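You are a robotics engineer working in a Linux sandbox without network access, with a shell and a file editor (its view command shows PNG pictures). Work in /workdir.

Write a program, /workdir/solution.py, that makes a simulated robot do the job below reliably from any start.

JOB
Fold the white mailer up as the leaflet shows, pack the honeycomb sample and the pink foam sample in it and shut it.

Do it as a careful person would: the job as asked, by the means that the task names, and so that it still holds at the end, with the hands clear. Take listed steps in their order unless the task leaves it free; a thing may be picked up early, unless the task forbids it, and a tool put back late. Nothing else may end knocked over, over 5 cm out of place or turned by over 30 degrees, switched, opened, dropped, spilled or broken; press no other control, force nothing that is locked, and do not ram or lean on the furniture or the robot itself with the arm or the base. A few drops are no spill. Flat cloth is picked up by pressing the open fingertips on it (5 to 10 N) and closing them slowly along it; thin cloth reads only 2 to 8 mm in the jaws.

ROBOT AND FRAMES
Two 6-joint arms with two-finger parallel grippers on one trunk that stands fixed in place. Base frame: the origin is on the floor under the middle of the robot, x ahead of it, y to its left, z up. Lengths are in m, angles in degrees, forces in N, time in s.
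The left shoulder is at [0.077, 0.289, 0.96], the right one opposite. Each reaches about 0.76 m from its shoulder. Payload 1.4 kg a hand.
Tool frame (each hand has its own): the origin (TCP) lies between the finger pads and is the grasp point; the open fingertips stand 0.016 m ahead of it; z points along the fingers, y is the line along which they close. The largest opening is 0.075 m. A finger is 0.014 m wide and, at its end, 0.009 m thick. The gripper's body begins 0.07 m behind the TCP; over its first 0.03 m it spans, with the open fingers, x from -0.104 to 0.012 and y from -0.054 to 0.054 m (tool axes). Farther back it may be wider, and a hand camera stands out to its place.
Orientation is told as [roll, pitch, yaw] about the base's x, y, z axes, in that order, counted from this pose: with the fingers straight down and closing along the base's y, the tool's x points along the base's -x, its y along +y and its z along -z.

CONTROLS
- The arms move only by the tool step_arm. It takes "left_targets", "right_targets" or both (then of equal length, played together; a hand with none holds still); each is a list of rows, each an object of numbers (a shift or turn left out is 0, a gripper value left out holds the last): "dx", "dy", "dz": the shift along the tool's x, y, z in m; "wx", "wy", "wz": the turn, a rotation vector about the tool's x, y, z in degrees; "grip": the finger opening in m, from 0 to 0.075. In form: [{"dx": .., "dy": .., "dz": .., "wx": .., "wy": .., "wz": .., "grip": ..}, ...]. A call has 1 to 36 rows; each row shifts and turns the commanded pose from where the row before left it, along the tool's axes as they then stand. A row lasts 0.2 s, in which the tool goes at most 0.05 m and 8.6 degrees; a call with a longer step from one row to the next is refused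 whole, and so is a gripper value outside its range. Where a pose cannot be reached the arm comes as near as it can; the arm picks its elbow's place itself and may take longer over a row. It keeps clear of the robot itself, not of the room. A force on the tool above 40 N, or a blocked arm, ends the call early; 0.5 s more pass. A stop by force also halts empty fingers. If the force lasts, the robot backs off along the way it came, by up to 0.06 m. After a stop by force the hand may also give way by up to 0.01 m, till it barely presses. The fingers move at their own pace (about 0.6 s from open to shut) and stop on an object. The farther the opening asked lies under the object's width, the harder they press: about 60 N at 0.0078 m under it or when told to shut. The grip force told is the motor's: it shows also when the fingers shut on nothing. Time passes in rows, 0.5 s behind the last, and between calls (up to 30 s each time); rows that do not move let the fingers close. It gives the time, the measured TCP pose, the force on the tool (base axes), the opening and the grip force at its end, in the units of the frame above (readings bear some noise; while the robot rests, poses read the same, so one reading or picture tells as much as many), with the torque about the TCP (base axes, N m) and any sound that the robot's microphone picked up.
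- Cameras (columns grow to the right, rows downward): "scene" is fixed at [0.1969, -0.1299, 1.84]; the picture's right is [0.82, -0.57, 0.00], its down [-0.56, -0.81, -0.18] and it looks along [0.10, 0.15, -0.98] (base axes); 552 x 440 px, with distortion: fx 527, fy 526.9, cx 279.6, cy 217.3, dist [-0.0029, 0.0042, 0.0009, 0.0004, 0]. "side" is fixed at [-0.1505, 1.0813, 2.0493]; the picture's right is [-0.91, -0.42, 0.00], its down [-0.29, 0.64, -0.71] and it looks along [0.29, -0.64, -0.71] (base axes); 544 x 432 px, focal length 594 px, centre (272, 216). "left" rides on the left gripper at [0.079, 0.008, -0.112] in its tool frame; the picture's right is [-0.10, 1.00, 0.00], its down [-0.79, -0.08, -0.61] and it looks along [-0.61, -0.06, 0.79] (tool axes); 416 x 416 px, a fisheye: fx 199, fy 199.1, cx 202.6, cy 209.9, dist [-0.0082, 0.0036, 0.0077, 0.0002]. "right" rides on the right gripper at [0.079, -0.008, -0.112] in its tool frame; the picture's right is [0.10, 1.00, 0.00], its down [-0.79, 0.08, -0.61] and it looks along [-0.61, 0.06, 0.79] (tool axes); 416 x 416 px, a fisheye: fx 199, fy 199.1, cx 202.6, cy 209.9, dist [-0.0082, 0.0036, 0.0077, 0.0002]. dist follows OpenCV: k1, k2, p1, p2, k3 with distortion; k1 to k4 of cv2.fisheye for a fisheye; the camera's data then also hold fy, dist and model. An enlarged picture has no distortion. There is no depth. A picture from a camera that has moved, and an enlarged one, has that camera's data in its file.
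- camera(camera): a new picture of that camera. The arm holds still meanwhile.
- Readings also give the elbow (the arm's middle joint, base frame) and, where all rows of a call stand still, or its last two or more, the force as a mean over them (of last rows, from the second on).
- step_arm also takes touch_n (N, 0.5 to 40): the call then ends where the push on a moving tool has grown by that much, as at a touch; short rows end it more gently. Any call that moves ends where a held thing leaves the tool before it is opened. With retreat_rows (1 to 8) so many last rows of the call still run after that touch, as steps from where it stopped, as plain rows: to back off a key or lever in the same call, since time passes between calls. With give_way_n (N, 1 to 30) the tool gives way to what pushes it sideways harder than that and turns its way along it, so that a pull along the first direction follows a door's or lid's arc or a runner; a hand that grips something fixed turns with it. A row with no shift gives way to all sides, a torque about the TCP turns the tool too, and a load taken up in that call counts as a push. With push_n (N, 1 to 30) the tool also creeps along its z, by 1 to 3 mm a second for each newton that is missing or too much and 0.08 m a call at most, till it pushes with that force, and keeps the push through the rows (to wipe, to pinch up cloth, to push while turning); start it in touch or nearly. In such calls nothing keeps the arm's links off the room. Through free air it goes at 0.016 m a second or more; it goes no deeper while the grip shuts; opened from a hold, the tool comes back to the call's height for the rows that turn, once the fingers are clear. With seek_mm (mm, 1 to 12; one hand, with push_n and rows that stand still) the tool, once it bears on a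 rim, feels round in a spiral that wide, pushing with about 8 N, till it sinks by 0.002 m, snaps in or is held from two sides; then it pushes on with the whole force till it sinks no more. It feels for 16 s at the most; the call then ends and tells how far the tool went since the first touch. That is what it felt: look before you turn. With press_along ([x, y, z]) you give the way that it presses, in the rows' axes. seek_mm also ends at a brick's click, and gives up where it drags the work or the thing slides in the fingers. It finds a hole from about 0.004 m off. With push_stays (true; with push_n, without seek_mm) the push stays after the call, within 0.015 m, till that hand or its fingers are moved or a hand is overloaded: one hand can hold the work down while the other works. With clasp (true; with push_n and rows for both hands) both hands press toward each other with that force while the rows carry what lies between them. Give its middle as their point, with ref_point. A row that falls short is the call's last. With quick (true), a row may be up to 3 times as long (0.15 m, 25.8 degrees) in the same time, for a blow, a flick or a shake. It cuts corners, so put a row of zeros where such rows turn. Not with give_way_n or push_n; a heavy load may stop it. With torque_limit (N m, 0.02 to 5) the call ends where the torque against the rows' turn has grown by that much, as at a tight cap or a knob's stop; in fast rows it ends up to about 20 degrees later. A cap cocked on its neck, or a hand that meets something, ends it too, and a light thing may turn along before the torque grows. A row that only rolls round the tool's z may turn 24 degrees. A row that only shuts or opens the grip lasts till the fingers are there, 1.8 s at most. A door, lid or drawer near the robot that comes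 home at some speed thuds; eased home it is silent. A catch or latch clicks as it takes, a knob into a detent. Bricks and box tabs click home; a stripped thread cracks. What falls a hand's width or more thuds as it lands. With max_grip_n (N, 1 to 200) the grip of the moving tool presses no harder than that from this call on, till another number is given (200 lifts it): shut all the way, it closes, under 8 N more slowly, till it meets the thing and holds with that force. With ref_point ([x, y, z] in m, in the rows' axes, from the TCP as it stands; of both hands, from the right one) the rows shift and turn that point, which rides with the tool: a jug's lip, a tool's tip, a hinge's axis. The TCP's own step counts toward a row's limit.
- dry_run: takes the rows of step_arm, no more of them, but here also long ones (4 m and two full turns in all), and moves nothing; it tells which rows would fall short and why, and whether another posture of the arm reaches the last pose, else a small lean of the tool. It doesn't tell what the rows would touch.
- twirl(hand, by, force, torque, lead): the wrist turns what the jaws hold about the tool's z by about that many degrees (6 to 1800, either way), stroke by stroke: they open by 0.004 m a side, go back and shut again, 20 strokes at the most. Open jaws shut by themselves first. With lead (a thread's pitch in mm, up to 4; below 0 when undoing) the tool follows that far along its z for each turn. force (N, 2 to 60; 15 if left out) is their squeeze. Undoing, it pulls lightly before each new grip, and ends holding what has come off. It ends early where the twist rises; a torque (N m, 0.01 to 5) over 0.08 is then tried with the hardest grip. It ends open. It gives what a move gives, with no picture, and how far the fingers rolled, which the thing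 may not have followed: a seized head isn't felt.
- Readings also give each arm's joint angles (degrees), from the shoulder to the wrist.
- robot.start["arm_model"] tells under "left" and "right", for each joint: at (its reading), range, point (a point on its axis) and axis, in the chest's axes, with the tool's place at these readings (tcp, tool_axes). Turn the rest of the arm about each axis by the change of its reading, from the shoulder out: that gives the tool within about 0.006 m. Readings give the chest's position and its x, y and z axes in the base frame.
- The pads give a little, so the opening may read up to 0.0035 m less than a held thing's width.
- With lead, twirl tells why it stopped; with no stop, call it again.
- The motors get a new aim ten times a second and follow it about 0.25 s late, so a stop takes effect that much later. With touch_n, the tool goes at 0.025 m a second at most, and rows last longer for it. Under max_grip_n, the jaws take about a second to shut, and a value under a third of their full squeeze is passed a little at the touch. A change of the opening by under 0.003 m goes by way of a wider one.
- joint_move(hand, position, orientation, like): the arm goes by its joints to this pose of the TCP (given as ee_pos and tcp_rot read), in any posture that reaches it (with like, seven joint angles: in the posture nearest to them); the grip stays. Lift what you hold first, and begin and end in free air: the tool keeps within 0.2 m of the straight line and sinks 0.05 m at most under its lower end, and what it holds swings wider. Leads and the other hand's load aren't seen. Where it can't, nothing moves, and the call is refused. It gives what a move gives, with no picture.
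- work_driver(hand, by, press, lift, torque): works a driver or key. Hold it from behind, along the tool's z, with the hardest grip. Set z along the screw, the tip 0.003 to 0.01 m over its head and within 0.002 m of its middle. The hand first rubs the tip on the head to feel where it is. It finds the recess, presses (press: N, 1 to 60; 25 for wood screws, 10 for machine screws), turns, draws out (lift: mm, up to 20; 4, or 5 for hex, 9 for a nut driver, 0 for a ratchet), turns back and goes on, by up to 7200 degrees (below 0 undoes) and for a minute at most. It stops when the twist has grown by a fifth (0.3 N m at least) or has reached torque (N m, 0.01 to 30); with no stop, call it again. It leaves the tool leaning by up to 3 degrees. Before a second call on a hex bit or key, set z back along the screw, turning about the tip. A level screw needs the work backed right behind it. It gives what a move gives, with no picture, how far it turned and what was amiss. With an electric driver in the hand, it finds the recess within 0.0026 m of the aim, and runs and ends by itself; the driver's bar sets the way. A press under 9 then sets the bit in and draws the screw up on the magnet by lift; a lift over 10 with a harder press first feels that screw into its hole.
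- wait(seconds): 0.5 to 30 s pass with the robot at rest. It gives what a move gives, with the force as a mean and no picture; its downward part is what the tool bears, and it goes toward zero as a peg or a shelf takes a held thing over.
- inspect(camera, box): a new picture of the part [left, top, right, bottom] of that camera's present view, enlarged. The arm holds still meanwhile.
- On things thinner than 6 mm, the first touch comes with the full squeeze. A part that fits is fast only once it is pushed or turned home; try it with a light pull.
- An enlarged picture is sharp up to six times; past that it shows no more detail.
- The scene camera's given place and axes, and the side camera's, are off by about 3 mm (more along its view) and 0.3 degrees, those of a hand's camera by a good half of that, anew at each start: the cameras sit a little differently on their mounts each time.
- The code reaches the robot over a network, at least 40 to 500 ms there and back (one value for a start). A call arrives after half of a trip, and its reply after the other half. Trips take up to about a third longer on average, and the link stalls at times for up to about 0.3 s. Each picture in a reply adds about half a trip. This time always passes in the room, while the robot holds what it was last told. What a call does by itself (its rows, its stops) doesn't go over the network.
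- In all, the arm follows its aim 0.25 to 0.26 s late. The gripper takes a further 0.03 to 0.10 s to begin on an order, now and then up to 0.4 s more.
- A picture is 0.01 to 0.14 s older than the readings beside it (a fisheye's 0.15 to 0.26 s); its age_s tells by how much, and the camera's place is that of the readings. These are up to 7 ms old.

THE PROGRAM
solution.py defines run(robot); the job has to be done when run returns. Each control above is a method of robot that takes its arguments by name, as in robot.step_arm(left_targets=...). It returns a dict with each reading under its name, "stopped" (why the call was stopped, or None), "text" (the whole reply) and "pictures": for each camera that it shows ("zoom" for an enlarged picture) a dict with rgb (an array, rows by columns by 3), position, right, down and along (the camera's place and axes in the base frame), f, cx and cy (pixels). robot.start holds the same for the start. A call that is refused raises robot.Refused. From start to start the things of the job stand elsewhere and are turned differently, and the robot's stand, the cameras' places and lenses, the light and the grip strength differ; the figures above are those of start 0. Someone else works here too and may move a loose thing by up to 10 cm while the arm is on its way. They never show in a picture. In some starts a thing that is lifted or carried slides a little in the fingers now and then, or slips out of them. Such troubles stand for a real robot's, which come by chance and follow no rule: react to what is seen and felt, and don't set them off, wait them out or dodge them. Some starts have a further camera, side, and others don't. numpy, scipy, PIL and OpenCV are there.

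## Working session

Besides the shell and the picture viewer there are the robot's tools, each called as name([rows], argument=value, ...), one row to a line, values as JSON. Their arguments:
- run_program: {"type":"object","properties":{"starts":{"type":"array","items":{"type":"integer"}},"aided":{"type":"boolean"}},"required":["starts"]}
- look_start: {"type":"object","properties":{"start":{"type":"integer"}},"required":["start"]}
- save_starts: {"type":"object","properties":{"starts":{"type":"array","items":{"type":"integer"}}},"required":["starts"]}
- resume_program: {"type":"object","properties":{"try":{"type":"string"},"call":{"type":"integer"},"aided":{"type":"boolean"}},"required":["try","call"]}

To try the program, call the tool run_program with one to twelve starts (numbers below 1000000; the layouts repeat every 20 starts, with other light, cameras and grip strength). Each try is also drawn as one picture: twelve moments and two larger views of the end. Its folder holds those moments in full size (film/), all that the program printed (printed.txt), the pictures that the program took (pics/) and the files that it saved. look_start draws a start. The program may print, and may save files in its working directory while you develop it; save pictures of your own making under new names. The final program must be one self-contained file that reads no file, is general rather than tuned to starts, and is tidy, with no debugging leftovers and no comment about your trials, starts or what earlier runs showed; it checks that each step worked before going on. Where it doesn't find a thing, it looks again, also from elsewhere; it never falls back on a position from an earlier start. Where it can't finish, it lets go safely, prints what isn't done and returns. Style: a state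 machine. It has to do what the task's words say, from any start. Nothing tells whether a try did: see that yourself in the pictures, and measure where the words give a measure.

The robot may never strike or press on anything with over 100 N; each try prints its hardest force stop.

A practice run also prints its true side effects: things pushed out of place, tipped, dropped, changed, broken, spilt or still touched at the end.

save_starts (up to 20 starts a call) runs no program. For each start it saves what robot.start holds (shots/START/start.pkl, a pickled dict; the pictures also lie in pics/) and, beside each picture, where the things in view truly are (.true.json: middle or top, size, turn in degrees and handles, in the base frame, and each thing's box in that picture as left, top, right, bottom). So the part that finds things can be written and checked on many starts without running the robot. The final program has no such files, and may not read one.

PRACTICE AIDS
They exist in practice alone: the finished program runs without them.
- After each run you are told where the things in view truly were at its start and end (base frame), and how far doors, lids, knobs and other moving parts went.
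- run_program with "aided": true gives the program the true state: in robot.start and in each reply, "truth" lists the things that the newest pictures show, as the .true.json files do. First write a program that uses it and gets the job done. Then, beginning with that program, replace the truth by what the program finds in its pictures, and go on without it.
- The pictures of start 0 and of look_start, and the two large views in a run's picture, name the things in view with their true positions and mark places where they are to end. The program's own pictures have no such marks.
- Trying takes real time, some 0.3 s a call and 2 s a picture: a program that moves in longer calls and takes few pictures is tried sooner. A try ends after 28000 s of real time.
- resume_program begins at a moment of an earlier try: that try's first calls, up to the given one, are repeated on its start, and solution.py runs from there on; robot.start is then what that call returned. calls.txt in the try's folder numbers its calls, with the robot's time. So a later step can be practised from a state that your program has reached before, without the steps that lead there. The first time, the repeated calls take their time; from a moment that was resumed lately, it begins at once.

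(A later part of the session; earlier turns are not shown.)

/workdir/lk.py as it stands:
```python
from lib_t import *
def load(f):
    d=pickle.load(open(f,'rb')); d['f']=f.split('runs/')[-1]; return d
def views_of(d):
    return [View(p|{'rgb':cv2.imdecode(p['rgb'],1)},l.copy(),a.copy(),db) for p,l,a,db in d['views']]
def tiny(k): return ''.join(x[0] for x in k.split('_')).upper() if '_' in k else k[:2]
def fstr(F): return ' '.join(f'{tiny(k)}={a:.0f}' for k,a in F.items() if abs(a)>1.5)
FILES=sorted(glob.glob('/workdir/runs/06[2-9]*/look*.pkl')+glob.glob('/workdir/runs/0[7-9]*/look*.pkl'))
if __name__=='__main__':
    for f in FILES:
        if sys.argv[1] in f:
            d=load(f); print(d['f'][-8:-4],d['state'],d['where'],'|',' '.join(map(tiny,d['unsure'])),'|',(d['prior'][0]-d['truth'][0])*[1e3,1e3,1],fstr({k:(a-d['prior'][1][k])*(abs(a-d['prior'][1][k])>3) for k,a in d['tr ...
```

```bash
cd /workdir && sed -n 1,340p src/e_job.py
```

```text
# ---------------------------------------------------------------- the job

PLACE_FOR_SIDES = 0.38, 0.19, -85       # x, y and yaw at which both arms reach all that they need to
PLACE_FOR_PACKING = 0.38, 0.10, -85
PLACE_FOR_CLOSING = 0.38, 0.115, -85
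CREASE_TIME = 12                        # s for which a fold is held so that it sets
LOOKOUTS = {'left': [(0.30, 0.42, 0.95), (0.30, 0.24, 0.98), (0.33, 0.10, 0.98)],
            'right': [(0.27, -0.17, 0.95), (0.33, -0.13, 0.99), (0.24, -0.23, 0.98)]}
SIGHTING_POSES = {                      # u, v, z, spin, to_u, to_v
    'left': [(-180, 60, 120, -40, -10, -10), (-50, 130, 50, -80, 20, 10), (-10, -10, 80, 60, 0, 30),
             (-190, -10, 120, 90, 50, 0), (-170, 10, 80, 70, 40, 30), (-30, -50, 120, 40, -10, 30),
             (-20, 130, 120, -70, -10, 10), (-80, 150, 80, -80, 60, 30)],
    'right': [(220, -30, 120, -10, -10, -10), (180, 70, 50, -10, -60, 30), (150, 130, 50, 50, -30, 30),
              (100, -50, 120, 90, 10, 20), (180, -40, 120, 90, -60, 10), (80, 10, 60, 30, 10, 30),
              (60, -20, 80, -50, -20, 30), (170, 30, 50, -60, -40, -10)]}
STACK = {'honeycomb': 2.8, 'foam': 20.8}    # height of each sample's underside in the mailer
CLOSING = [(0, 61, 0, 0.02), (3, 75, 0.06, 0.06), (7, 90, 0.14, 0.1), (12, 100, 0.28, 0.13), (19, 106, 0.32, 0.16),
           (26, 112, 0.2, 0.17), (33, 118, 0.14, 0.18), (41, 123, 0.12, 0.19), (48, 126, 0.12, 0.19),
           (54, 126, 0.13, 0.18), (60, 124, 0.15, 0.17), (65, 120, 0.2, 0.16),
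           (70, 115, 0.2, 0.14)]        # angles of the lid and the tuck, and the moments that they need


def near(pose, place, mm, degrees):
    return norm(pose[:2] - place[:2]) < mm / 1000 and abs(pose[2] - place[2]) < degrees


def sample_rim(pose, margin=0):
    half_u, half_v = SAMPLE_HALF + margin
    return Frame(pose).point(rim_of(oblong(-half_u, half_u, -half_v, half_v), 12)[0])


def blank_covers(place, points, margin):
    spots = Frame(place).local(points)[..., :2]
    return np.any([((spots > np.min(panel.outline, 0) - margin) & (spots < np.max(panel.outline, 0) + margin)).all(-1)
                   for panel in PANELS.values()], 0)


def table_grid(xs, ys):
    return np.array([[(x, y, TABLE) for y in ys] for x in xs])


class Hands:
    """The moves that the states share."""

    def __init__(self, robot):
        self.rig = Rig(robot)
        self.arms, self.move = self.rig.arms, self.rig.move
        self.eyes = Eyes(self.rig)
        self.box = Mailer((0.35, 0.18, -81))
        self.folds = self.box.folds
        self.table_end = -0.25

    def look(self, **expected):
        """Measures the mailer anew; the folds that were worked on are given with the angles expected."""
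        self.folds.update(expected)
        self.rig.wait(0.5)
        self.eyes.measure(self.box, list(expected))

    def home(self, *hands):
        spots = {hand: self.box.way((SIDE[hand] * 230, -10, 130), lean(0, -SIDE[hand] * 25, 5)) for hand in hands}
        self.rig.move_both({hand: [spot, spot.opened(0)] for hand, spot in spots.items()}, **BRISK)

    def press(self, hand, spot, force):
        self.move(hand, spot.raised(55), spot.raised(6), **BRISK)
        self.move(hand, spot.pressing(3), spot.pushing(self.box.R @ force), step=8)

    def unpress(self, hand, spot):
        self.move(hand, spot.pressing(3), spot.raised(2), spot.raised(30), **BRISK)

    def hold_flap(self):
        spot = self.box.way((146, 5, 6), lean(0, -35, 0), 0)
        self.press('right', spot, (0, 0, -14))
        return spot

    def fingertip(self, hand, p):
        """The shut fingers at a point, leaning as far as the reach demands."""
        direction, distance = self.arms[hand].bearing(p)
        return way(p, turn(z=direction) @ turn(y=-interp(distance, [0.3, 0.58, 0.68], [0, 35, 52])) @ FINGERS_DOWN, 0)

    def drag(self, place):
        """Slides the blank with a fingertip on each side flap."""
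        def finger(hand, pose):
            return self.fingertip(hand, Frame(pose).point((SIDE[hand] * 135, interp(self.box.pose[0], [0.25, 0.4], [40, 10]), 4)))
        way_left = 1.15 * (place - self.box.pose)       # the card slips a little under the fingers
        count = int(max(norm(way_left[:2]) / 0.008, abs(way_left[2]) / 3)) + 1
        stations = [{hand: finger(hand, self.box.pose + way_left * k / count) for hand in HANDS} for k in range(count + 2)]
        self.rig.move_both({hand: [w.raised(66), w.raised(11)] for hand, w in stations[0].items()}, **BRISK)
        self.rig.move_both({hand: [w.raised(2), w.pressing(9)] for hand, w in stations[0].items()}, step=8)
        self.rig.move_both({hand: [a[hand].pushing(4.5 * unit(b[hand].p - a[hand].p) - 9 * UP)
                                   for a, b in zip(stations, stations[1:])] for hand in HANDS})
        ends = {hand: way(self.arms[hand].tip()[0], w.R) for hand, w in stations[count].items()}
        self.rig.move_both({hand: [w.pressing(7), w.raised(4), w.raised(50)] for hand, w in ends.items()})
        self.box.place(place)
        self.home(*HANDS)
        self.look()

    def meet_edge(self, hand, spot, along, force):
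        """Sets the shut fingers down at a spot beside a cut edge and slides them against it."""
        arm, start = self.arms[hand], spot.moved(-0.005 * along)
        down = 4 * UP * (spot.p[2] < TABLE + 0.001)
        self.move(hand, start.raised(50), start.raised(16), **BRISK)
        self.move(hand, start.raised(5), step=3)
        self.rig.settle(hand, 1)
        self.move(hand, start.raised(-1), start.raised(-1).pushing(-down), step=4)
        for _ in range(5):
            before = arm.tip()[0]
            self.move(hand, way(before + 0.002 * along, spot.R).pushing(force * along - 0.875 * down), step=2)
            if (arm.tip()[0] - before) @ along < 0.001:
                if (spot.p - arm.tip()[0]) @ along < 0.001:
                    break
                force += 1.5
        return arm.tip()[0]

    def lift_by_edge(self, hand, panel, point, hinge, folds_at, axes_at, angles, forces):
        """Swings a flat panel up by friction: the fingers press its cut edge toward the hinge and go along the arc.
        The forces are for meeting the edge, for holding on to it and for lifting."""
        box, (meet, hold, lift) = self.box, forces

        def edge(angle):
            return on(panel, folds_at(angle), *point, -0.5)

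        def at(angle, share=1):
            force = hold * unit(hinge - edge(angle)) + inward(panel, folds_at(angle)) * interp(angle, [0, 14], [0, lift])
            return box.way(edge(angle) + offset, axes_at(angle), 0, force * share)
        first, last = angles
        along = unit((hinge - edge(first)) * [1, 1, 0])
        spot = edge(first) - 7 * along - UP * min(edge(first)[2], 10)
        offset = box.local(self.meet_edge(hand, box.way(spot, axes_at(first), 0), box.R @ along, meet)) - edge(first)
        self.move(hand, *(at(a) for a in np.r_[first:first + 18:3, first + 18:last:5, last]))
        self.move(hand, *(at(a, interp(a, [45, 80], [0, 0.8])) for a in range(last - 10, 34, -10)))
        return at(40, 0)

    def front_grip(self, hand, angle=90, grip=0):
        u, R = (55, lean(90, -30, 0)) if hand == 'right' else (-50, lean(-90, 28, 0))
        return self.box.way(on('front', {'front': angle}, u, -82), turn(x=90 - angle) @ R, grip)

    def hold_front(self, hand, place=None, angle=90, gap=45):
        """Pinches the front wall, carries the mailer to a place and holds it down."""
        around = self.front_grip(hand, min(self.folds['front'], 90), gap)
        self.move(hand, around.backed(70), **BRISK)
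        self.rig.settle(hand, 3)
        self.move(hand, around, step=12)
        self.move(hand, around.opened(12), self.front_grip(hand, angle), step=2, rest=3)
        if not 0.5 < self.arms[hand].opening < 6:
            raise Trouble('the front wall is not in the jaws')
        if place is not None:
            self.box.place(place)
            self.move(hand, self.front_grip(hand, angle).pressing(1), step=10, swing=3)
            self.rig.settle(hand)
        self.move(hand, self.front_grip(hand, angle).pressing(9))
        self.folds['front'] = angle
        self.home(OTHER[hand])
        self.look()

    def let_go(self, hand, gap, back):
        """Eases off, opens the jaws and draws them back from what they held."""
        arm = self.arms[hand]
        held = way(*arm.tip(arm.wanted))
        self.move(hand, held, held.opened(gap), rest=3)
        self.move(hand, held.backed(back))
        self.home(hand)

    def bring_to(self, place, mm=25, degrees=6):
        if not near(self.box.pose, place, mm, degrees):
            hand = 'left' if self.box.pose[1] > 0.1 else 'right'
            self.hold_front(hand, place, gap=32)
            self.let_go(hand, 30, 70)
            self.look()

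    def riding(self, hand):
        """A function that moves the mailer's model along with the hand that holds it."""
        (p0, R0), pose = self.arms[hand].tip(), self.box.pose

        def ride():
            p, R = self.arms[hand].tip()
            spin = np.degrees(rotvec(R @ R0.T)[2])
            self.box.place([*(p[:2] + turn(z=spin)[:2, :2] @ (pose[:2] - p0[:2])), pose[2] + spin])
        return ride

    def roll_inner_wall(self, hand):
        """Stands the side flap up and, with the jaws astride it, rolls its inner wall over the ears."""
        s, box = SIDE[hand], self.box
        mirror = np.array([-s, 1, 1])

        def axes(slant):
            return turn(y=s * slant) @ lean(0, 0, 28)

        def at(roll):
            slant, top = interp(roll, [0, 60, 120], [40, 30, 0]), min(90, roll * 0.85)
            back = np.array([-cosd(roll), 0, sind(roll)])
            touch = (np.array([-98.4 + 6.8 * sind(top), -10, 60.2 + 6.8 * cosd(top)])
                     + 20 * np.array([sind(roll), 0, cosd(roll)]) + back * interp(roll, [0, 50], [6, 1.4]))
            force = -unit(back + UP * interp(roll, [0, 60, 120], [0, 0.3, 1])) * interp(roll, [0, 20, 100], [2, 4, 4.5])
            return box.way((touch - 21 * np.array([cosd(slant), 0, sind(slant)])) * mirror, axes(slant), 42, force * mirror)
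        self.move(hand, *(box.way((s * u, -10, z), axes(slant), 0) for u, z, slant in (
            (235, 45, 35), (195, 50, 35), (160, 70, 40), (130, 88, 45), (114, 92, 45))))
        self.move(hand, *(at(roll) for roll in range(0, 121, 10)), step=5)
        self.rig.wait(8)

    def side_grip(self, hand, z, grip=None, push=0, u=95):
        return self.box.way((SIDE[hand] * u, -12 + interp(z, [20, 48], [0, 2]), z), lean(0, 0, 28), grip,
                            (0, 0.3 * push, -push))

    def latch(self, hand):
        """Squeezes the rolled wall and strokes it down till its tab clicks into the slot."""
        clicks = self.rig.clicks
        self.move(hand, self.side_grip(hand, 40, 34, 2, 91), self.side_grip(hand, 24, 34, 2, 91), step=4)
        for squeeze in (8.3, 9.2, 7.3):
            self.move(hand, self.side_grip(hand, 24))
            self.move(hand, self.side_grip(hand, 24, squeeze), rest=5)
            for z, push in ((22, 5), (20, 9), (18, 12), (15, 14)):
                if self.rig.clicks == clicks:
                    self.move(hand, self.side_grip(hand, z, None, push), step=2)
            self.move(hand, self.side_grip(hand, 19, None, 3))
            self.move(hand, self.side_grip(hand, 20, 22), rest=3)
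            if self.rig.clicks > clicks:
                break
        self.move(hand, self.side_grip(hand, 24))
        return self.rig.clicks > clicks

    def find_sample(self, name):
        """Looks for a sample on the table, from one place after another."""
        for lookout in LOOKOUTS['right']:
            self.move('right', way(lookout, FINGERS_DOWN, 75), rest=5, **BRISK)
            self.views = [self.eyes.hand('right'), self.eyes.overhead()]
            pose, score = max((search(sample_probes([view], name, 0), (0.42, 0, 0), (0.27, 0.47, 89), (0.015, 0.015, 15))
                               for view in self.views), key=lambda found: found[1])
            if score > 0.42 and self.table_seen(sample_rim(pose, 20)).mean() > 0.35:
                return pose
        raise Trouble(f'the {name} sample is not to be seen')

    def table_seen(self, points):
        return np.max([view.read(view.maps['table'], view.project(points)) for view in self.views], 0) > 0.5

    @staticmethod
    def sample_grip(pose, floor, grasp):
        """In the mailer, the hand leans a little away from the lid."""
        spin, slant = grasp
        away = 9 if floor else 0
        return Frame(pose + [0, 0, spin]).way((0, 0, floor + 5 + away / 3), turn(x=away) @ lean(90, -slant, 0))

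    def choose_grasp(self, pose, goal, floor):
        """A spin and slant with which the right hand can take a sample up and set it down, keeping over the table."""
        for slant in (30, 20, 10, 40, 0, -10, -20):
            for spin in (0, 180):
                ends = self.sample_grip(pose, 0, (spin, slant)), self.sample_grip(goal, floor, (0, slant))
                bulk = np.vstack([end.p + HAND_TIPS @ end.R.T for end in ends])
                if (((bulk[:, 0] < 0.3) | (bulk[:, 1] > self.table_end + 0.02)).all()
                        and self.arms['right'].reaches([ends[0].raised(80), ends[0], ends[1].raised(70), ends[1]])):
                    return spin, slant
        return None

    def carry(self, name, pose, goal, floor):
        """Takes a sample to a goal, unless it turns out to have been moved or slips out of the jaws."""
        arm, grasp = self.arms['right'], self.choose_grasp(pose, goal, floor)
        self.move('right', self.sample_grip(pose, 0, grasp).opened(75).raised(110), **BRISK)
        self.move('right', self.sample_grip(pose, 0, grasp).raised(45), rest=5)
        seen, score = search(sample_probes([self.eyes.hand('right')], name, 0), pose, (0.03, 0.03, 20), (0.006, 0.006, 6))
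        if score < 0.35 or not near(seen, pose, 20, 15):
            return
        take, put = self.sample_grip(seen, 0, grasp), self.sample_grip(goal, floor, (0, grasp[1]))
        above = self.sample_grip(np.r_[Frame(goal).point((0, -14, 0))[:2], goal[2]], 88, (0, grasp[1])) if floor else put.raised(35)
        beside = Frame(goal).point((180, -40, 0)) if floor else (take.p + put.p) / 2
        between = self.sample_grip(np.r_[beside[:2], arm.bearing(beside)[0] - 180], 0, (0, grasp[1])).raised(95 if floor else 35)
        self.move('right', take.raised(25))
        self.rig.settle('right')
        self.move('right', take, step=6)
        self.rig.settle('right')
        self.rig.grip('right', 0, 15)
        for target in (take.raised(35), between, above, put):
            if 46 < arm.opening < 60:
                self.move('right', target, step=6 if target is put else 15)
                self.rig.settle('right', 2)
        self.rig.grip('right', 63)
        held = way(*arm.tip(arm.wanted))
        self.move('right', above if norm(held.p - put.p) < 0.001 else held.raised(35), step=10, rest=5)

    def draw_in(self, name, pose):
        """Slides a sample that the jaws cannot get at toward the middle of the arm's reach."""
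        top = Frame(pose).point((0, 0, SAMPLE_HEIGHT[name] + 2))
        along = unit(np.r_[[0.42, -0.2] - pose[:2], 0])
        first, last = self.fingertip('right', top), self.fingertip('right', top + 0.07 * along)
        self.press('right', first, (0, 0, -5))
        self.move('right', first.pushing(3 * along - 5 * UP), last.pushing(3 * along - 5 * UP), step=8)
        self.unpress('right', way(*self.arms['right'].tip()))

    def set_aside(self, name, pose, unfit):
        """Moves a sample to the nearest free part of the table from which it can be packed."""
        if not self.choose_grasp(pose, np.array([0.38, -0.2, -150]), 0):
            return self.draw_in(name, pose)
        goals = [np.array([x, y, yaw]) for x in np.arange(0.28, 0.53, 0.02) for y in np.arange(-0.34, -0.05, 0.02)
                 for yaw in (-180, -150, -120, -90)]
        for goal in sorted(goals, key=lambda goal: norm(goal[:2] - pose[:2])):
            room = np.vstack([sample_rim(goal, margin) for margin in (-15, 10, 35)])
            free = self.table_seen(room) | (np.abs(Frame(pose).local(room)[:, :2]) < SAMPLE_HALF + 18).all(1)
            if (free.all() and not unfit(goal) and self.choose_grasp(pose, goal, 0)
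                    and self.choose_grasp(goal, np.array(PLACE_FOR_PACKING), 3)):
                return self.carry(name, pose, goal, 0)
        raise Trouble(f'there is no free place for the {name} sample')


class Job(Hands):
    """Each state either finds its step done and names the next state, or works on the step and names itself."""

    def survey(self):
        """Clears the view and finds the flat blank."""
        self.rig.restart()
        p, R = self.arms['right'].tip()
        self.move('right', way([min(p[0], 0.23) if p[1] < -0.25 else p[0], p[1], max(p[2], 0.95)], R), **BRISK)
        self.move('right', way([0.23, -0.17, 0.95], FINGERS_DOWN), **BRISK)
        for lookout in LOOKOUTS['left']:
            self.move('left', way(lookout, FINGERS_DOWN), rest=5, **BRISK)
            self.views = [self.eyes.overhead(), self.eyes.hand('left'), self.eyes.hand('right')]
            for view in self.views:
                pose, score = search(mailer_probes([view], self.box), (0.38, 0.15, -90), (0.2, 0.3, 64), (0.02, 0.02, 8))
                if score > 0.5:
                    self.box.place(pose)
                    self.choose_place()
                    return 'calibrate rough'
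        return 'survey'

    def choose_place(self):
        """The blank must lie with its base on the table, its lid short of what stands behind, and within reach."""
        self.views, xs = self.views[:1], np.arange(0.1, 0.7, 0.004)
        edge = xs[self.table_seen(table_grid(xs, np.arange(-0.3, 0.6, 0.01))).mean(1) > 0.08].min(initial=0.3)
        lane = table_grid(xs, np.arange(0.12, 0.3, 0.01))
        free = self.table_seen(lane) | blank_covers(self.box.pose, lane, 10)
        depth = xs[(xs > 0.53) & (free.mean(1) < 0.8)].min(initial=0.7)
        self.place_for_walls = np.array([np.clip(depth - 0.29, max(edge + 0.06, 0.29), 0.35), 0.18, -81])

    def calibrate(self, kind):
        """Shows the blank to each hand's camera from several poses."""
        count, clearance = (4, 20) if kind == 'rough' else (8, 0)
        stage, sightings = Frame(self.place_for_walls), []
        park = {hand: [stage.way((s * 250, -10, 150), lean(0, -s * 20, 5), 0)] for hand, s in SIDE.items()}
        self.rig.move_both(park, **BRISK)
        for hand in HANDS:
            for pose in SIGHTING_POSES[hand][:count]:
                self.move(hand, stage.way(pose[:3], lean(*pose[3:])).raised(clearance), rest=5, **BRISK)
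                sightings.append(self.eyes.sight(hand, self.box))
```

```bash
cd /workdir && sed -n 340,680p src/e_job.py
```

```text
                sightings.append(self.eyes.sight(hand, self.box))
            self.move(hand, *park[hand], **BRISK)
        sightings = [sighting for sighting in sightings if sighting]
        if len(sightings) < 2 * count - 2 or not self.eyes.calibrate(self.box, sightings):
            return 'survey'
        self.eyes.align_scene(self.box)
        return 'make_room honeycomb' if kind == 'rough' else 'lift_back'

    def make_room(self, name):
        """Sets a sample aside if the blank or the hands need its place."""
        def in_the_way(pose, margin=0):
            rim = sample_rim(pose, margin)
            on_the_way = np.linspace(self.box.pose, self.place_for_walls, 5)
            return (any(blank_covers(place, rim, 30).any() for place in (self.place_for_walls, PLACE_FOR_SIDES))
                    or any(blank_covers(place, rim, 3).any() for place in on_the_way))
        pose = self.find_sample(name)
        ys = np.arange(-0.6, -0.1, 0.01)
        self.table_end = ys[self.table_seen(table_grid(np.arange(0.33, 0.55, 0.02), ys)).mean(0) > 0.4].min(initial=-0.2)
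        if not in_the_way(pose):
            return 'make_room foam' if name == 'honeycomb' else 'place_blank'
        self.set_aside(name, pose, lambda goal: in_the_way(goal, 10))
        return f'make_room {name}'

    def place_blank(self):
        if near(self.box.pose, self.place_for_walls, 9, 3):
            return 'calibrate fine'
        self.drag(self.place_for_walls)
        return 'place_blank'

    def lift_back(self):
        """Breaks the back crease, so that the lid stays up at a slant."""
        if self.folds['back'] > 33:
            return 'tip_blank'
        if not near(self.box.pose, self.place_for_walls, 25, 6):
            self.drag(self.place_for_walls)
        hold = self.box.way((30, 5, 6), lean(70, -30, 28), 0)
        self.press('right', hold, (-2, 3, -14))
        self.look()
        first, reach = max(self.folds['back'], 0), interp(self.box.pose[0], [0.33, 0.37], [0, 7])
        end = self.lift_by_edge(
            'left', 'left_wing', (-107, 197.6), np.array([-30, 51, 0]),
            lambda a: {'back': a, 'lid': interp(a - first, [0, 16, 100], [0, 11, 10]),
                       'left_wing': interp(a - first, [0, 12], [0, 3])},
            lambda a: lean(0, 0, interp(a, [0, 30, 70], [reach, 5, 0])), (first, 90), (6, 6, 2.2))
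        self.move('left', end.moved(self.box.R @ [0, 0.012, 0.015]), self.box.way((-150, 130, 170), lean()),
                  self.box.way((-190, 60, 170), lean()))
        self.unpress('right', hold)
        self.move('right', self.box.way((150, -20, 110), lean(45, -30, 10)), **BRISK)
        self.home(*HANDS)
        self.look(back=42, base=0)
        return 'lift_back'

    def tip_blank(self):
        """Presses a back ear down, so that the blank rocks on to its lid and the front wall stands in the air."""
        box, back = self.box, self.folds['back']
        if self.folds['base'] + self.folds['front'] > 30:
            return 'fold_front'
        self.move('left', box.way((-150, 60, 110), lean()), **BRISK)
        self.move('left', *(box.way(on('left_back_ear', {'back': a}, -125, 92, 5), lean())
                            for a in (back + 20, back, back - 10, back - 20, 5)), step=10)
        self.move('left', box.way((-125, 92, 170), lean()), box.way((-200, 70, 170), lean(0, 15, 0)))
        self.home('left')
        self.look(base=back, back=back)
        return 'tip_blank'

    def fold_front(self):
        """Pinches the front wall, stands the base on the table again and folds the wall far over."""
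        box, tilt, angle = self.box, self.folds['base'], self.folds['base'] + self.folds['front']
        if self.folds['front'] > 72:
            return 'fold_back'
        if angle < 30:
            return 'tip_blank'

        def at(tilt, angle, grip=0, push=0, moment=0):
            crease = on('base', {'base': tilt}, 40, -51.5)
            tip = on('front', {'base': tilt, 'front': angle - tilt}, 40, -85.5)
            return box.way(tip, turn(x=90 - max(angle, 65)) @ lean(-90, 20), grip, -push * UP,
                           np.cross(crease - tip, -push * UP) / 1000 - [moment, 0, 0])
        around, pinched, low = at(tilt, angle, 60), max(angle, 65), max(tilt - 6, 0)
        around = around.moved(box.R @ turn(x=90 - pinched) @ [0, -0.005, 0])
        self.move('left', box.way((-170, -40, 190), lean(-30, 20, 10)), around.backed(75), **BRISK)
        self.move('left', around, step=10)
        self.move('left', at(max(tilt - 2, 0), (angle + pinched) / 2, 20), at(low, pinched, push=2), step=4, rest=3)
        if not 0.5 < self.arms['left'].opening < 6:
            raise Trouble('the front wall is not in the jaws')
        for share, step in ((0.25, 10), (0.5, 10), (0.75, 3), (1, 3)):
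            self.move('left', at(low * (1 - share), pinched + (90 - pinched) * share, push=3, moment=0.25), step=step)
        self.move('left', *(at(0, a, push=interp(a, [125, 147], [4, 9]), moment=interp(a, [125, 147], [0.25, 0.45]))
                            for a in (*range(95, 146, 5), 147)))
        self.rig.wait(CREASE_TIME)
        self.move('left', *(at(0, a, push=2) for a in range(145, 84, -5)))
        hold = self.hold_flap()
        self.let_go('left', 30, 60)
        self.unpress('right', hold)
        self.home('right')
        self.look(base=0, front=83, back=32)
        return 'fold_front'

    def fold_back(self):
        """Pushes the lid from behind till the back wall is folded far over."""
        box, first = self.box, self.folds['back']
        if first > 70:
            return 'fold_ears left'
        hold = self.hold_flap()
        self.look(base=0)

        def at(angle, gap=0):
            folds = {'back': angle, 'lid': interp(angle, [first, 95], [0, 12]), 'tuck': interp(angle, [first, 95], [0, 4])}
            touch = on('tuck', folds, 20, interp(angle, [70, 105], [264.5, 245]), -HALF_CARD)
            beside = 0, interp(angle, [30, 70, 100, 140], [3, 7, 7, 3]) + gap, interp(angle, [70, 90, 110, 140], [-16, -6, 0, 1])
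            return box.way(touch + beside, lean(interp(angle, [50, 90], [45, 0]), 0, interp(angle, [50, 90], [20, 0])), 0,
                           inward('tuck', folds) * interp(angle, [first, 95], [0, 1.6]))
        self.move('left', box.way((-170, 100, 230), lean(0, 10, 10)), box.way((-20, 170, 240), lean(0, 0, 15)),
                  at(first, 15).raised(45), at(first, 15), **BRISK)
        self.move('left', *(at(a) for a in np.r_[first:136:5, 138]))
        self.rig.wait(CREASE_TIME)
        self.move('left', *(at(a, (130 - a) / 3).pushing((0, 0, 0)) for a in range(130, 69, -10)))
        self.move('left', box.way((20, 135, 215), lean(0, 0, 20)), box.way((-190, 125, 190), lean(0, 10, 15)), **BRISK)
        self.unpress('right', hold)
        self.home(*HANDS)
        self.look(back=81)
        return 'fold_back'

    def fold_ears(self, hand):
        """Folds this side's ears in with a fingertip, while the other hand holds the front wall."""
        box, s = self.box, SIDE[hand]
        walls = [wall for wall in ('back', 'front') if self.folds[f'{hand}_{wall}_ear'] < 58]
        if not walls:
            return 'fold_ears right' if hand == 'left' else 'fold_side left'
        self.hold_front(OTHER[hand], None if near(box.pose, PLACE_FOR_SIDES, 15, 4) else PLACE_FOR_SIDES)
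        for wall in walls:
            ear, end, R = f'{hand}_{wall}_ear', 1 if wall == 'back' else -1, lean(-s * 60, -s * 30, 20)

            def at(angle, gap=0):
                folds = {ear: angle, 'front': 90,
                         'back': interp(angle, [0, 15, 60, 100, 140], [self.folds['back'], 92, 90, 84, 80])}
                way_in = inward(ear, folds)
                tip = (on(ear, folds, s * 129, end * 65.5) - way_in * (9 + gap)) * [1, 1, 0] + 14 * UP
                axes = R if wall == 'back' else lean(-s * 60, -s * 30, interp(angle, [60, 130], [20, 3]))
                return box.way(tip, axes, 0, way_in * [1, 1, 0] * interp(angle, [0, 12], [0, 1.8]) * (gap == 0))
            first = max(self.folds[ear], 0)
            self.move(hand, box.way((s * 190, end * 72, 50), R, 0), box.way((s * 160, end * 72, 16), R), at(first, 10), **BRISK)
            self.move(hand, *(at(a) for a in np.r_[first:135:10, 140]), step=10)
            self.rig.wait(CREASE_TIME)
            self.move(hand, *(at(a, (140 - a) / 10) for a in range(130, 69, -10)), box.way((s * 150, end * 25, 30), R))
        self.home(hand)
        self.let_go(OTHER[hand], 40, 70)
        self.look(**{f'{hand}_{wall}_ear': 82 for wall in walls}, front=85, back=self.folds['back'])
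        return f'fold_ears {hand}'

    def fold_side(self, hand):
        """Lifts a side flap, rolls it over the ears and latches it, while the other hand holds the mailer."""
        box, s, holder = self.box, SIDE[hand], OTHER[hand]
        outer, top, inner = (f'{hand}_{part}' for part in ('outer', 'top', 'inner'))
        if self.folds[top] + self.folds[inner] > 170:
            return 'fold_side right' if hand == 'left' else 'pack honeycomb'
        self.bring_to(PLACE_FOR_SIDES)
        if holder == 'right':
            def lid_grip(angle, grip=0):
                return box.way(on('lid', {'back': angle}, 70, 155), turn(x=angle - 90) @ lean(90, -58, 0), grip)
            around = lid_grip(self.folds['back'] + self.folds['lid'] / 2, 55)
            self.move(holder, around.backed(110), **BRISK)
            self.move(holder, around, step=15)
            self.move(holder, around.opened(10), around.opened(0), rest=3)
            self.move(holder, around.opened(0).pressing(3), lid_grip(90).pressing(4), step=5)
            self.move(holder, lid_grip(90).pressing(9))
            self.look(back=88)
        else:
            self.move(holder, self.side_grip(holder, 30, 40).backed(70), **BRISK)
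            self.move(holder, self.side_grip(holder, 30, 40), step=12)
            self.move(holder, self.side_grip(holder, 30, 0), rest=4)
            self.move(holder, self.side_grip(holder, 30).pressing(8))
            self.look()
        for _ in range(3):
            if on(inner, self.folds, s * 222, 0)[2] > 58:
                break
            bent, first = dict(self.folds), max(self.folds[outer], 0)
            end = self.lift_by_edge(
                hand, inner, (s * 222, -22), np.array([s * 98.4, -22, 0]),
                lambda a: {outer: a} | {name: bent[name] + interp(a - first, [0, 14], [0, 6]) for name in (top, inner)},
                lambda a: lean(0, 0, interp(a, [10, 70], [0, 22])), (first, 85), (4, 3, 1.3))
            self.move(hand, end._replace(R=box.R @ lean(0, 0, 22)).moved(box.R @ [s * 0.03, 0, 0]))
            self.look(**{outer: 40, top: 3, inner: 0})
        else:
            raise Trouble('the side flap does not stay up')
        self.roll_inner_wall(hand)
        self.latch(hand)
        self.let_go(hand, 40, 70)
        self.let_go(holder, *((50, 110) if holder == 'right' else (40, 70)))
        self.look(**{outer: 90, top: 90, inner: 90}, back=87)
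        return f'fold_side {hand}'

    def pack(self, name):
        """Lays a sample into the mailer."""
        self.bring_to(PLACE_FOR_PACKING, 12, 4)
        goal = np.array([*self.box.point((0, 5, 0))[:2], self.box.pose[2]])
        pose = self.find_sample(name)
        if not self.choose_grasp(pose, goal, STACK[name]):
            self.set_aside(name, pose, lambda pose: False)
            return f'pack {name}'
        self.carry(name, pose, goal, STACK[name])
        _, score = search(sample_probes([self.eyes.hand('right')], name, STACK[name]), goal, (0.024, 0.04, 24), (0.006, 0.006, 6))
        if near(self.arms['right'].tip()[0] * [1, 1, 0], goal * [1, 1, 0], 100, 1):
            self.move('right', self.box.way((170, -40, 110), lean(70, -30, 5)), **BRISK)
        self.home('right')
        self.look()
        return f'pack {name}' if score < 0.35 else 'pack foam' if name == 'honeycomb' else 'fold_tuck'

    def fold_tuck(self):
        """Twists the tuck over with the open jaws astride it."""
        box = self.box
        if self.folds['tuck'] > 50:
            return 'fold_wing right'
        self.hold_front('left', PLACE_FOR_CLOSING, 85, 32)
        first, back = max(self.folds['tuck'], 0), self.folds['back']

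        def at(angle, grip=None, moment=0):
            R = turn(x=back - 90 + angle) @ lean(90, -interp(angle, [0, 60], [72, 86]), 0) @ turn(z=139)
            tip = on('tuck', {'back': back, 'tuck': angle}, 64, 209.9 + interp(angle, [0, 110], [29, 32]))
            return box.way(tip + 2.5 * R[:, 0], R, grip, (0, 10 * moment, 0), (moment, 0, 0))
        self.move('right', at(first, 48).backed(80), at(first).backed(50), **BRISK)
        self.rig.settle('right', 3)
        self.move('right', at(first), step=15)
        self.move('right', at(first, 22), rest=3)
        self.move('right', *(at(a, moment=interp(a, [0, 15, 40, 110], [0, 0.22, 0.14, 0.2])) for a in np.r_[first + 5:116:5]),
                  swing=4)
        self.rig.wait(CREASE_TIME)
        self.move('right', *(at(a) for a in range(115, 66, -6)))
        self.let_go('right', 40, 60)
        self.let_go('left', 30, 70)
        self.look(tuck=60)
        return 'fold_tuck'

    def fold_wing(self, hand):
        """Sweeps a wing round with one finger and clamps it flat against the lid, so that it stays upright."""
        box, s, wing = self.box, SIDE[hand], f'{hand}_wing'
        if self.folds[wing] > 86:
            return 'fold_wing left' if hand == 'right' else 'shut_lid'
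        self.hold_front(OTHER[hand], None if near(box.pose, PLACE_FOR_CLOSING, 15, 4) else PLACE_FOR_CLOSING, 90, 32)
        ride, upright = self.riding(OTHER[hand]), turn(x=self.folds['back'] - 90)

        def at(out, ahead, grip, force=(0, 0), spin=0):
            ride()
            R = upright @ turn(z=-s * spin) @ lean(90, 55 if hand == 'left' else -78, 0)
            tip = on('lid', self.folds, s * (87.2 + out), 163, ahead) + R[:, 1] * np.sign(R[1, 1]) * (grip / 2 + 4.5)
            return box.way(tip, R, grip, upright @ [s * force[0], -force[1], 0])
        sweep = {0: (35, -10, 64, (0, 0.5), 4), 14: (35, 2, 64, (0, 2), 4), 30: (35, 13, 64, (0, 2.5), 4),
                 48: (32, 23, 64, (-0.5, 2.2), 4), 65: (24, 31, 64, (-1, 1.2), 3), 85: (12, 35, 64, (-1.5, 0.5), 2),
                 100: (0, 35, 64, (-2, 0)), 115: (-12, 32, 64, (-2, -0.7)), 125: (-18, 28, 42, (-2, -0.5)),
                 145: (-28, 24, 36, (-1.5, 0))}
        self.move(hand, at(85, 0, 64), at(85, -35, 64, spin=4), at(35, -35, 64, spin=4), **BRISK)
        self.rig.settle(hand)
        self.rig.follow(hand, lambda angle: at(*sweep[angle]), sweep, 6, 4)
        self.move(hand, at(-28, 13, 14, (-1, 0)), step=3)
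        self.rig.wait(CREASE_TIME)
        self.move(hand, *(at(out, 28, 32) for out in (-26, -6, 14, 40)), step=4)
        self.move(hand, at(70, 28, 32), **BRISK)
        self.home(hand)
        self.let_go(OTHER[hand], 30, 70)
        self.look(**{wing: 93}, tuck=self.folds['tuck'])
        return f'fold_wing {hand}'

    def shut_lid(self):
        """With a finger behind the mailer as a stop, steers the tuck in behind the front wall and presses the lid home."""
        box = self.box
        if self.folds['lid'] > 84:
            return None
        self.bring_to(PLACE_FOR_CLOSING)

        def stop(z, gap=0):
            return box.way((60, 61 + gap, z + 5), lean(0, -53, -4), 0)

        def steer(station, gap=0):
            lid, tuck, *moments = station
            folds = {'back': interp(lid, [0, 12], [85, 91]), 'lid': lid, 'tuck': tuck}
            touch, slant = on('tuck', folds, 52, 238.9, -HALF_CARD), interp(lid, [0, 25, 50], [12, 14, 28])
            levers = [(on('tuck', folds | {name: folds[name] + 1}, 52, 238.9, -HALF_CARD) - touch)[1:] / np.radians(1000)
                      for name in ('lid', 'tuck')]
            grip = 40 if lid < 45 else 33
            tip = touch - gap * inward('tuck', folds) + turn(x=slant)[:, 1] * (grip / 2 + interp(lid, [0, 15], [4, 0]))
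            return box.way(tip, lean(-90, 8, slant), grip, np.r_[0, np.linalg.solve(levers, moments)])

        def press(lid, grip, push=0):
            slant = interp(lid, [72, 77, 88], [18, 8, 18])
            tip = on('lid', {'back': 91, 'lid': lid}, 52, 180, -HALF_CARD) - turn(x=slant)[:, 1] * grip / 2
            return box.way(tip, lean(-90, 8, slant), grip).pressing(push)
        behind = box.way((160, 85, 70), lean(0, -45, 5), 0)
        self.move('right', behind, stop(20, 14), stop(8, 14), **BRISK)
        self.rig.settle('right')
        self.move('right', stop(5), step=5)
        self.rig.settle('right')
        self.move('right', stop(0).pressing(3), stop(0).pressing(10), step=4)
        self.look()
        slack = max(box.local(self.arms['right'].tip()[0])[1] - 60, 0)
        box.place([*box.point((0, slack, 0))[:2], box.pose[2]])     # the mailer will slide up to the stop
        self.move('left', box.way((-170, 0, 215), lean(-60, 20, 15)), steer(CLOSING[0], 35), steer(CLOSING[0], 10), **BRISK)
        self.rig.settle('left')
        self.rig.follow('left', steer, CLOSING, 9, 5)
        for station in ((73, 33, 3), (77, 60, 3), (82, 60, 4), (88, 60, 5), (91, 60, 8), (92, 60, 12)):
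            self.move('left', press(*station), step=4)
        self.move('left', press(92, 44, 12), press(92, 32, 12), rest=4)
        self.rig.wait(CREASE_TIME)
        self.move('left', press(92, 50, 12), rest=3)
        self.move('left', press(90, 50).raised(2), press(90, 50).raised(60), step=5)
        self.move('right', stop(0).pressing(3), stop(4, 5), stop(20, 14), behind)
        self.home(*HANDS)
        self.look(lid=90, tuck=90, back=90, front=88)
        return 'shut_lid'

    def back_off(self):
        """Lets go of whatever is held and takes both hands clear."""
        self.rig.restart()
        for hand, arm in self.arms.items():
            self.rig.grip(hand, min(arm.opening + 25, 75) if arm.opening > 1 else 0)
        for hand, arm in self.arms.items():
            self.move(hand, way(*arm.tip()).raised(3).backed(70), step=10)
        self.home(*HANDS)


def run(robot):
    job, state, visits = Job(robot), 'survey', Counter()
    while state and visits[state] < 5:
        visits[state] += 1
        name, *arguments = state.split()
        try:
            state = getattr(job, name)(*arguments)
        except Trouble as trouble:
            print(f'{state}: {trouble}')
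            job.back_off()
            job.look()
    print(f'Not done: {state} and what follows.' if state else 'The mailer is folded, packed and shut.')
```

```bash
cd /workdir && cat src/z_dev.py build.py rep.py lg; cat ev0.py
```

```text
# ================= DEV ONLY =================
import pickle,sys,traceback,time
np.set_printoptions(precision=1,suppress=True,linewidth=200)
TXT=open('log.txt','w'); USE_TRUTH=True; STOP=None; START=None; ERRSTOP=True; PICS=True; SEE=False; SNAP=()
def say(*a): print(*a,file=TXT,flush=True)
D=dict(n=0,T={},t=0,gauge=None,looks=0); JOB=None
def short(k):
    w=k.replace('white mailer ','').split()
    if w[0] in SIDE: return w[0]+'_'+('_'.join(w[1:]) if w[-1]=='ear' else w[-1] if w[-1] in('top','wing') else w[1])
    return w[0]
def tiny(k): return ''.join(x[0] for x in k.split('_')).upper() if '_' in k else k[:2]
def tfolds(): return {short(k):t['now'] for k,t in D['T'].items() if 'now' in t}|{'base':D['T']['white mailer']['tilt']}
def tpose(raw=False):
    m=D['T']['white mailer']; x0=np.r_[m['centre'][:2],m['yaw']]; A=tfolds(); O=[(on('base',A,0,0)[:2]/1000,m['centre'][:2])]
    for k,t in D['fresh'].items():
        n=short(k)
        if 'pivot' in t and n.split('_')[-1] not in('ear','wing'): O.append((on(n,A,*PANELS[n].pivot)[:2]/1000,t['pivot'][:2]))
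    x=least_squares(lambda x:np.r_[np.concatenate([turn(z=x[2])[:2,:2]@p+x[:2]-q for p,q in O]),(x[2]-x0[2])*.001],x0).x
    return x if raw else gauged(x)
def gauged(x):
    if D['gauge'] is None: return x
    a,b=D['gauge']; return np.r_[b[:2]+turn(z=b[2]-a[2])[:2,:2]@(x-a)[:2],x[2]+b[2]-a[2]]
def take(r):
    if r.get('truth'):
        D['fresh']={t['name']:t for t in r['truth']}; D['T'].update(D['fresh'])
    D['t']=r.get('time',D['t'])
_call=Rig.call
def call(s,control,**k):
    r=_call(s,control,**k); D['n']+=1; take(r); D['last']=r
    t=[l for l in r['text'].split('\n') if not l.startswith(('left_','right_','chest','time','left joints','right joints','stops so far'))]
    if t and control not in('camera','inspect','joint_move','wait'): say('   !',D['n'],str(t)[:150])
    return r
Rig.call=call
def fstr(F): return ' '.join(f'{tiny(k)}={a:.0f}' for k,a in F.items() if abs(a)>1.5)
def st(tag,*hands):
    b=JOB.box; out=[]
    for h in hands:
        a=JOB.arms[h]; p,R=a.tip(); pw,Rw=a.tip(a.wanted)
        out.append(f'{h[0]}{b.local(p).round().astype(int)} e{((p-pw)@b.R*1000).round().astype(int)} r{np.degrees(norm(rotvec(R@Rw.T))):.0f} f{norm(a.load[:3]):.0f} g{a.opening:.1f}/{D["last"].get(h+"_gripper_force",0):.0f}')
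    if D['T']: x=tpose(); out+=[fstr(tfolds()),f'| {b.local(np.r_[x[:2],TABLE])[:2]} {x[2]-b.pose[2]:.1f}']
    say(D['n'],tag,*[' '.join(o.split()).replace('[ ','[') for o in out])
def where():
    f=sys._getframe(2)
    while f.f_code.co_name in('move','move_both','mb'): f=f.f_back
    return f.f_code.co_name[:12]
_mb=Rig.move_both
def mb(s,paths,**k):
    try: _mb(s,paths,**k)
    finally: st(where(),*paths)
    if where() in SNAP: s.call('camera',camera='left'); s.call('camera',camera='right'); JOB.eyes.overhead(JOB.box.point((0,0,50)),.2)
Rig.move_both=mb
_wait=Rig.wait
def wait(s,t):
    _wait(s,t)
    if t>2: st('waited')
Rig.wait=wait
_cal=Eyes.calibrate
def cal(s,blank,sg):
    p=blank.pose.copy(); t0=time.process_time(); ok=_cal(s,blank,sg); say('cal',ok,len(sg),(blank.pose-p)*[1e3,1e3,1],f'{time.process_time()-t0:.0f}s',*[np.degrees(a.errors[:6]) for a in s.rig.arms.values()])
    if ok and D['T']: D['gauge']=tpose(True),blank.pose.copy()
    return ok
Eyes.calibrate=cal
_fit=fit
def fit(v,m,d,**k):
    r=_fit(v,m,d,**k)
    if not d.any(): say('   fit',round(r[1][0]))
    return r
_search=search
def search(*a):
    p,sc=_search(*a); tr=[(k[:4],(gauged(np.r_[t['centre'][:2],t['yaw']])-p)*[1e3,1e3,1],t['centre'][2],t['tilt']) for k,t in D['T'].items() if k.endswith('sample')]
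    say('   search',p.round(3).tolist(),round(sc,2),*(min(tr,key=lambda t:norm(t[1][:2])) if tr else ())); return p,sc
_measure=Eyes.measure
def measure(s,box,unsure):
    D['looks']+=1; prior=box.pose.copy(),dict(box.folds); seen=[]
    if USE_TRUTH and not SEE:
        if PICS: seen=[s.hand(h) for h in HANDS]+[s.overhead(box.point((0,40,50)))]
    else:
        h,o=s.hand,s.overhead
        s.hand=lambda *a:keep(seen,h(*a)); s.overhead=lambda *a:keep(seen,o(*a))
        try: _measure(s,box,unsure)
        finally: del s.hand,s.overhead
        say('  SAW',(box.pose*[1e3,1e3,1]),fstr(box.folds))
    tr=(tpose(),tfolds(),[short(k) for k in D['fresh']]) if D['T'] else None
    if tr and (SEE or not USE_TRUTH): say('  ERR',(box.pose-tr[0])*[1e3,1e3,1],fstr({k:(box.folds[k]-a)*(abs(box.folds[k]-a)>3) for k,a in tr[1].items()}))
    pickle.dump(dict(state=D['state'],where=sys._getframe(2).f_code.co_name,prior=prior,unsure=unsure,truth=tr,grips=[a.opening for a in s.rig.arms.values()],tips=[a.tip() for a in s.rig.arms.values()],
        views=[(v.picture|{'rgb':cv2.imencode('.png',v.picture['rgb'])[1]},*getattr(v,'first',(v.lens,v.axes)),v.doubt[::3]) for v in seen]),open(f'look{D["n"]:04d}.pkl','wb'))
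    if USE_TRUTH: box.place(tr[0]); box.folds.update(tr[1])
    say(D['n'],'LOOK',(box.pose*[1e3,1e3,1]),fstr(box.folds))
def keep(L,v): v.first=v.lens,v.axes; L.append(v); return v
Eyes.measure=measure
def pack_state(state,visits):
    j=JOB; return pickle.dumps(dict(state=state,visits=visits,D={k:v for k,v in D.items() if k!='last'},arms={h:a.__dict__ for h,a in j.arms.items()},clicks=j.rig.clicks,box=(j.box.pose,j.folds),
        eyes={k:v for k,v in j.eyes.__dict__.items() if k!='rig'}|{'scene':j.eyes.scene|{'rgb':np.zeros(j.eyes.scene['rgb'].shape[:2]+(0,),np.uint8)}},job={k:v for k,v in j.__dict__.items() if k not in('rig','arms','move','eyes','box','folds','views')}))
def unpack_state(robot):
    d=pickle.loads(STATE); j=Job.__new__(Job); j.__dict__.update(d['job']); j.rig=Rig.__new__(Rig); j.rig.robot=robot; j.rig.clicks=d['clicks']; j.arms=j.rig.arms={}
    for h in HANDS: a=j.arms[h]=Arm.__new__(Arm); a.__dict__.update(d['arms'][h])
    j.move=j.rig.move; j.eyes=Eyes.__new__(Eyes); j.eyes.__dict__.update(d['eyes'],rig=j.rig); j.eyes.scene['rgb']=np.zeros(j.eyes.scene['rgb'].shape[:2]+(3,),np.uint8); j.box=Mailer(*d['box']); j.folds=j.box.folds; D.update(d['D'])
    return j,d['state'],d['visits']
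def run(robot):
    global JOB
    if STATE: JOB,state,visits=unpack_state(robot); state=START or state
    else: JOB,state,visits=Job(robot),'survey',Counter()
    job=JOB; take(robot.start); D['last']=robot.start; n=-1
    try:
        while state and visits[state]<5 and not(STOP and state.startswith(STOP)):
            visits[state]+=1; name,*arguments=state.split(); D['state']=state
            if D['n']!=n:
                open(f'{D["n"]}_{state.replace(" ","_")}.ck','wb').write(pack_state(state,visits))
                if state!='survey': job.rig.resend()
            n=D['n']; say('=====',D['n'],state,f't={D["t"]:.0f}')
            try: state=getattr(job,name)(*arguments)
            except Trouble as trouble:
                say('TROUBLE',trouble); print(D['n'],state,trouble)
                if ERRSTOP: break
                job.back_off(); job.look()
        if state: open(f'{D["n"]}_end.ck','wb').write(pack_state(state,visits))
    except Exception: say(traceback.format_exc()); print(traceback.format_exc()[-600:])
    print('END',state,{k:v for k,v in visits.items() if v>2})
"""build.py [dev [RUN ckpt]] -> solution.py"""
import sys,glob,pickle
def source(dev=False,state=None,opts=''):
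    s='\n'.join(open(f).read() for f in sorted(glob.glob('/workdir/src/[a-y]_*.py')))
    if dev: s+=f'\nSTATE={state!r}\n'+open('/workdir/src/z_dev.py').read()+'\n'+opts+'\n'
    return s
if __name__=='__main__':
    a=sys.argv[1:]; opts='\n'.join(x for x in a if '=' in x); a=[x for x in a if '=' not in x]; st=None
    if len(a)>2:
        run=sorted(glob.glob(f'runs/{a[1]}*'))[-1]; st=open(f'{run}/{a[2]}.ck','rb').read(); print('resume',run,'call',a[2].split('_')[0])
    open('solution.py','w').write(source(bool(a),st,opts))
class F:
    def __init__(s,f): s.f=f; s.s=open(f).read()
    def __call__(s,a,b):
        assert s.s.count(a)==1,(s.s.count(a),a); s.s=s.s.replace(a,b); open(s.f,'w').write(s.s)
    def span(s,a,b,new):
        assert s.s.count(a)==1,(s.s.count(a),a); i=s.s.index(a); j=s.s.index(b,i) if b else len(s.s); s.s=s.s[:i]+new+s.s[j:]; open(s.f,'w').write(s.s)
A,B,C,D,E,Z=[F('/workdir/src/'+n+'.py') for n in('a_base','b_see','c_arm','d_eyes','e_job','z_dev')]
#!/bin/bash
# lg RUN from to  (drops side-wall angles unless ALL=1)
f=$(ls -d runs/$1 | tail -1)/log.txt
sed -n "/===== .* $2/,/===== .* ${3:-zzz}/p" $f | if [ -z "$ALL" ]; then sed -E 's/ (LBE|RBE|LFE|RFE|LO|RO|LT|RT|LI|RI)=[0-9-]+//g'; else cat; fi | cut -c1-${W:-190}
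from lk import *
import time
from multiprocessing import Pool
cv2.setNumThreads(1)
MODE=sys.argv[1]; SEL=sys.argv[2:] 
EXP={'fold_side':None}
def expected(d):
    s,*h=d['state'].split(); h=h[0] if h else ''; u=d['unsure']
    return d['prior'][1]
def one(f):
    d=load(f); V=views_of(d); m=Mailer(*d['prior']); t0=time.time(); uns=d['unsure']
    if MODE=='fail':   # expectation of the next step on this picture
        L=[g for g in FILES if g.split('/')[-2]==f.split('/')[-2] and g>f]; nx=next((n for n in map(load,L) if n['unsure']),None)
        if not nx: return
        uns=nx['unsure']; m=Mailer(*d['truth'][:2]); m.folds.update({k:nx['prior'][1][k] for k in uns})
    if MODE=='moved':
        r=np.random.RandomState(int(f[-8:-4])); a=r.rand()*6.28; m.place(m.pose+[.1*np.cos(a),.1*np.sin(a),r.uniform(-20,20)])
    q=track(V,m,uns,.024); q0=q
    if q<.3:
        V=views_of(d); m=Mailer(m.pose if 0 else d['prior'][0] if MODE!='moved' else m.pose,d['prior'][1]); q=track(V,m,uns,.15)
    e=(m.pose-d['truth'][0])*[1e3,1e3,1]
    return d['f'],d['state'],d['where'],e,{k:m.folds[k]-a for k,a in d['truth'][1].items()},(q0,q),time.time()-t0,uns,d['truth'][1]
if __name__=='__main__':
    R=[r for r in Pool(2).map(one,[f for f in FILES if not SEL or any(s in f for s in SEL)],1) if r]
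    E=np.array([r[3] for r in R]); print(np.median(np.abs(E),0),np.abs(E).max(0),np.mean([r[6] for r in R]),np.percentile([r[5][1] for r in R],[0,2,10,50]).round(2).tolist(),np.percentile([r[5][0] for r in R],[0,50,90,100]).round(2).tolist())
    for r in R:
        if norm(r[3][:2])>2.5 or abs(r[3][2])>1 or max(abs(a)-6*(k[-3:] in('top','ner')) for k,a in r[4].items())>6 or r[5][1]<.35: print(r[0][2:].replace('look','').replace('.pkl',''),r[1],r[2],r[3],' '.join(f'{tiny(k)}{"*"*(k in r[7])}={r[8][k]:.0f}{a:+.0f}' for k,a in r[4].items() if abs(a)>4+6*(k[-3:] in('top','ner'))),np.round(r[5],2).tolist())
```

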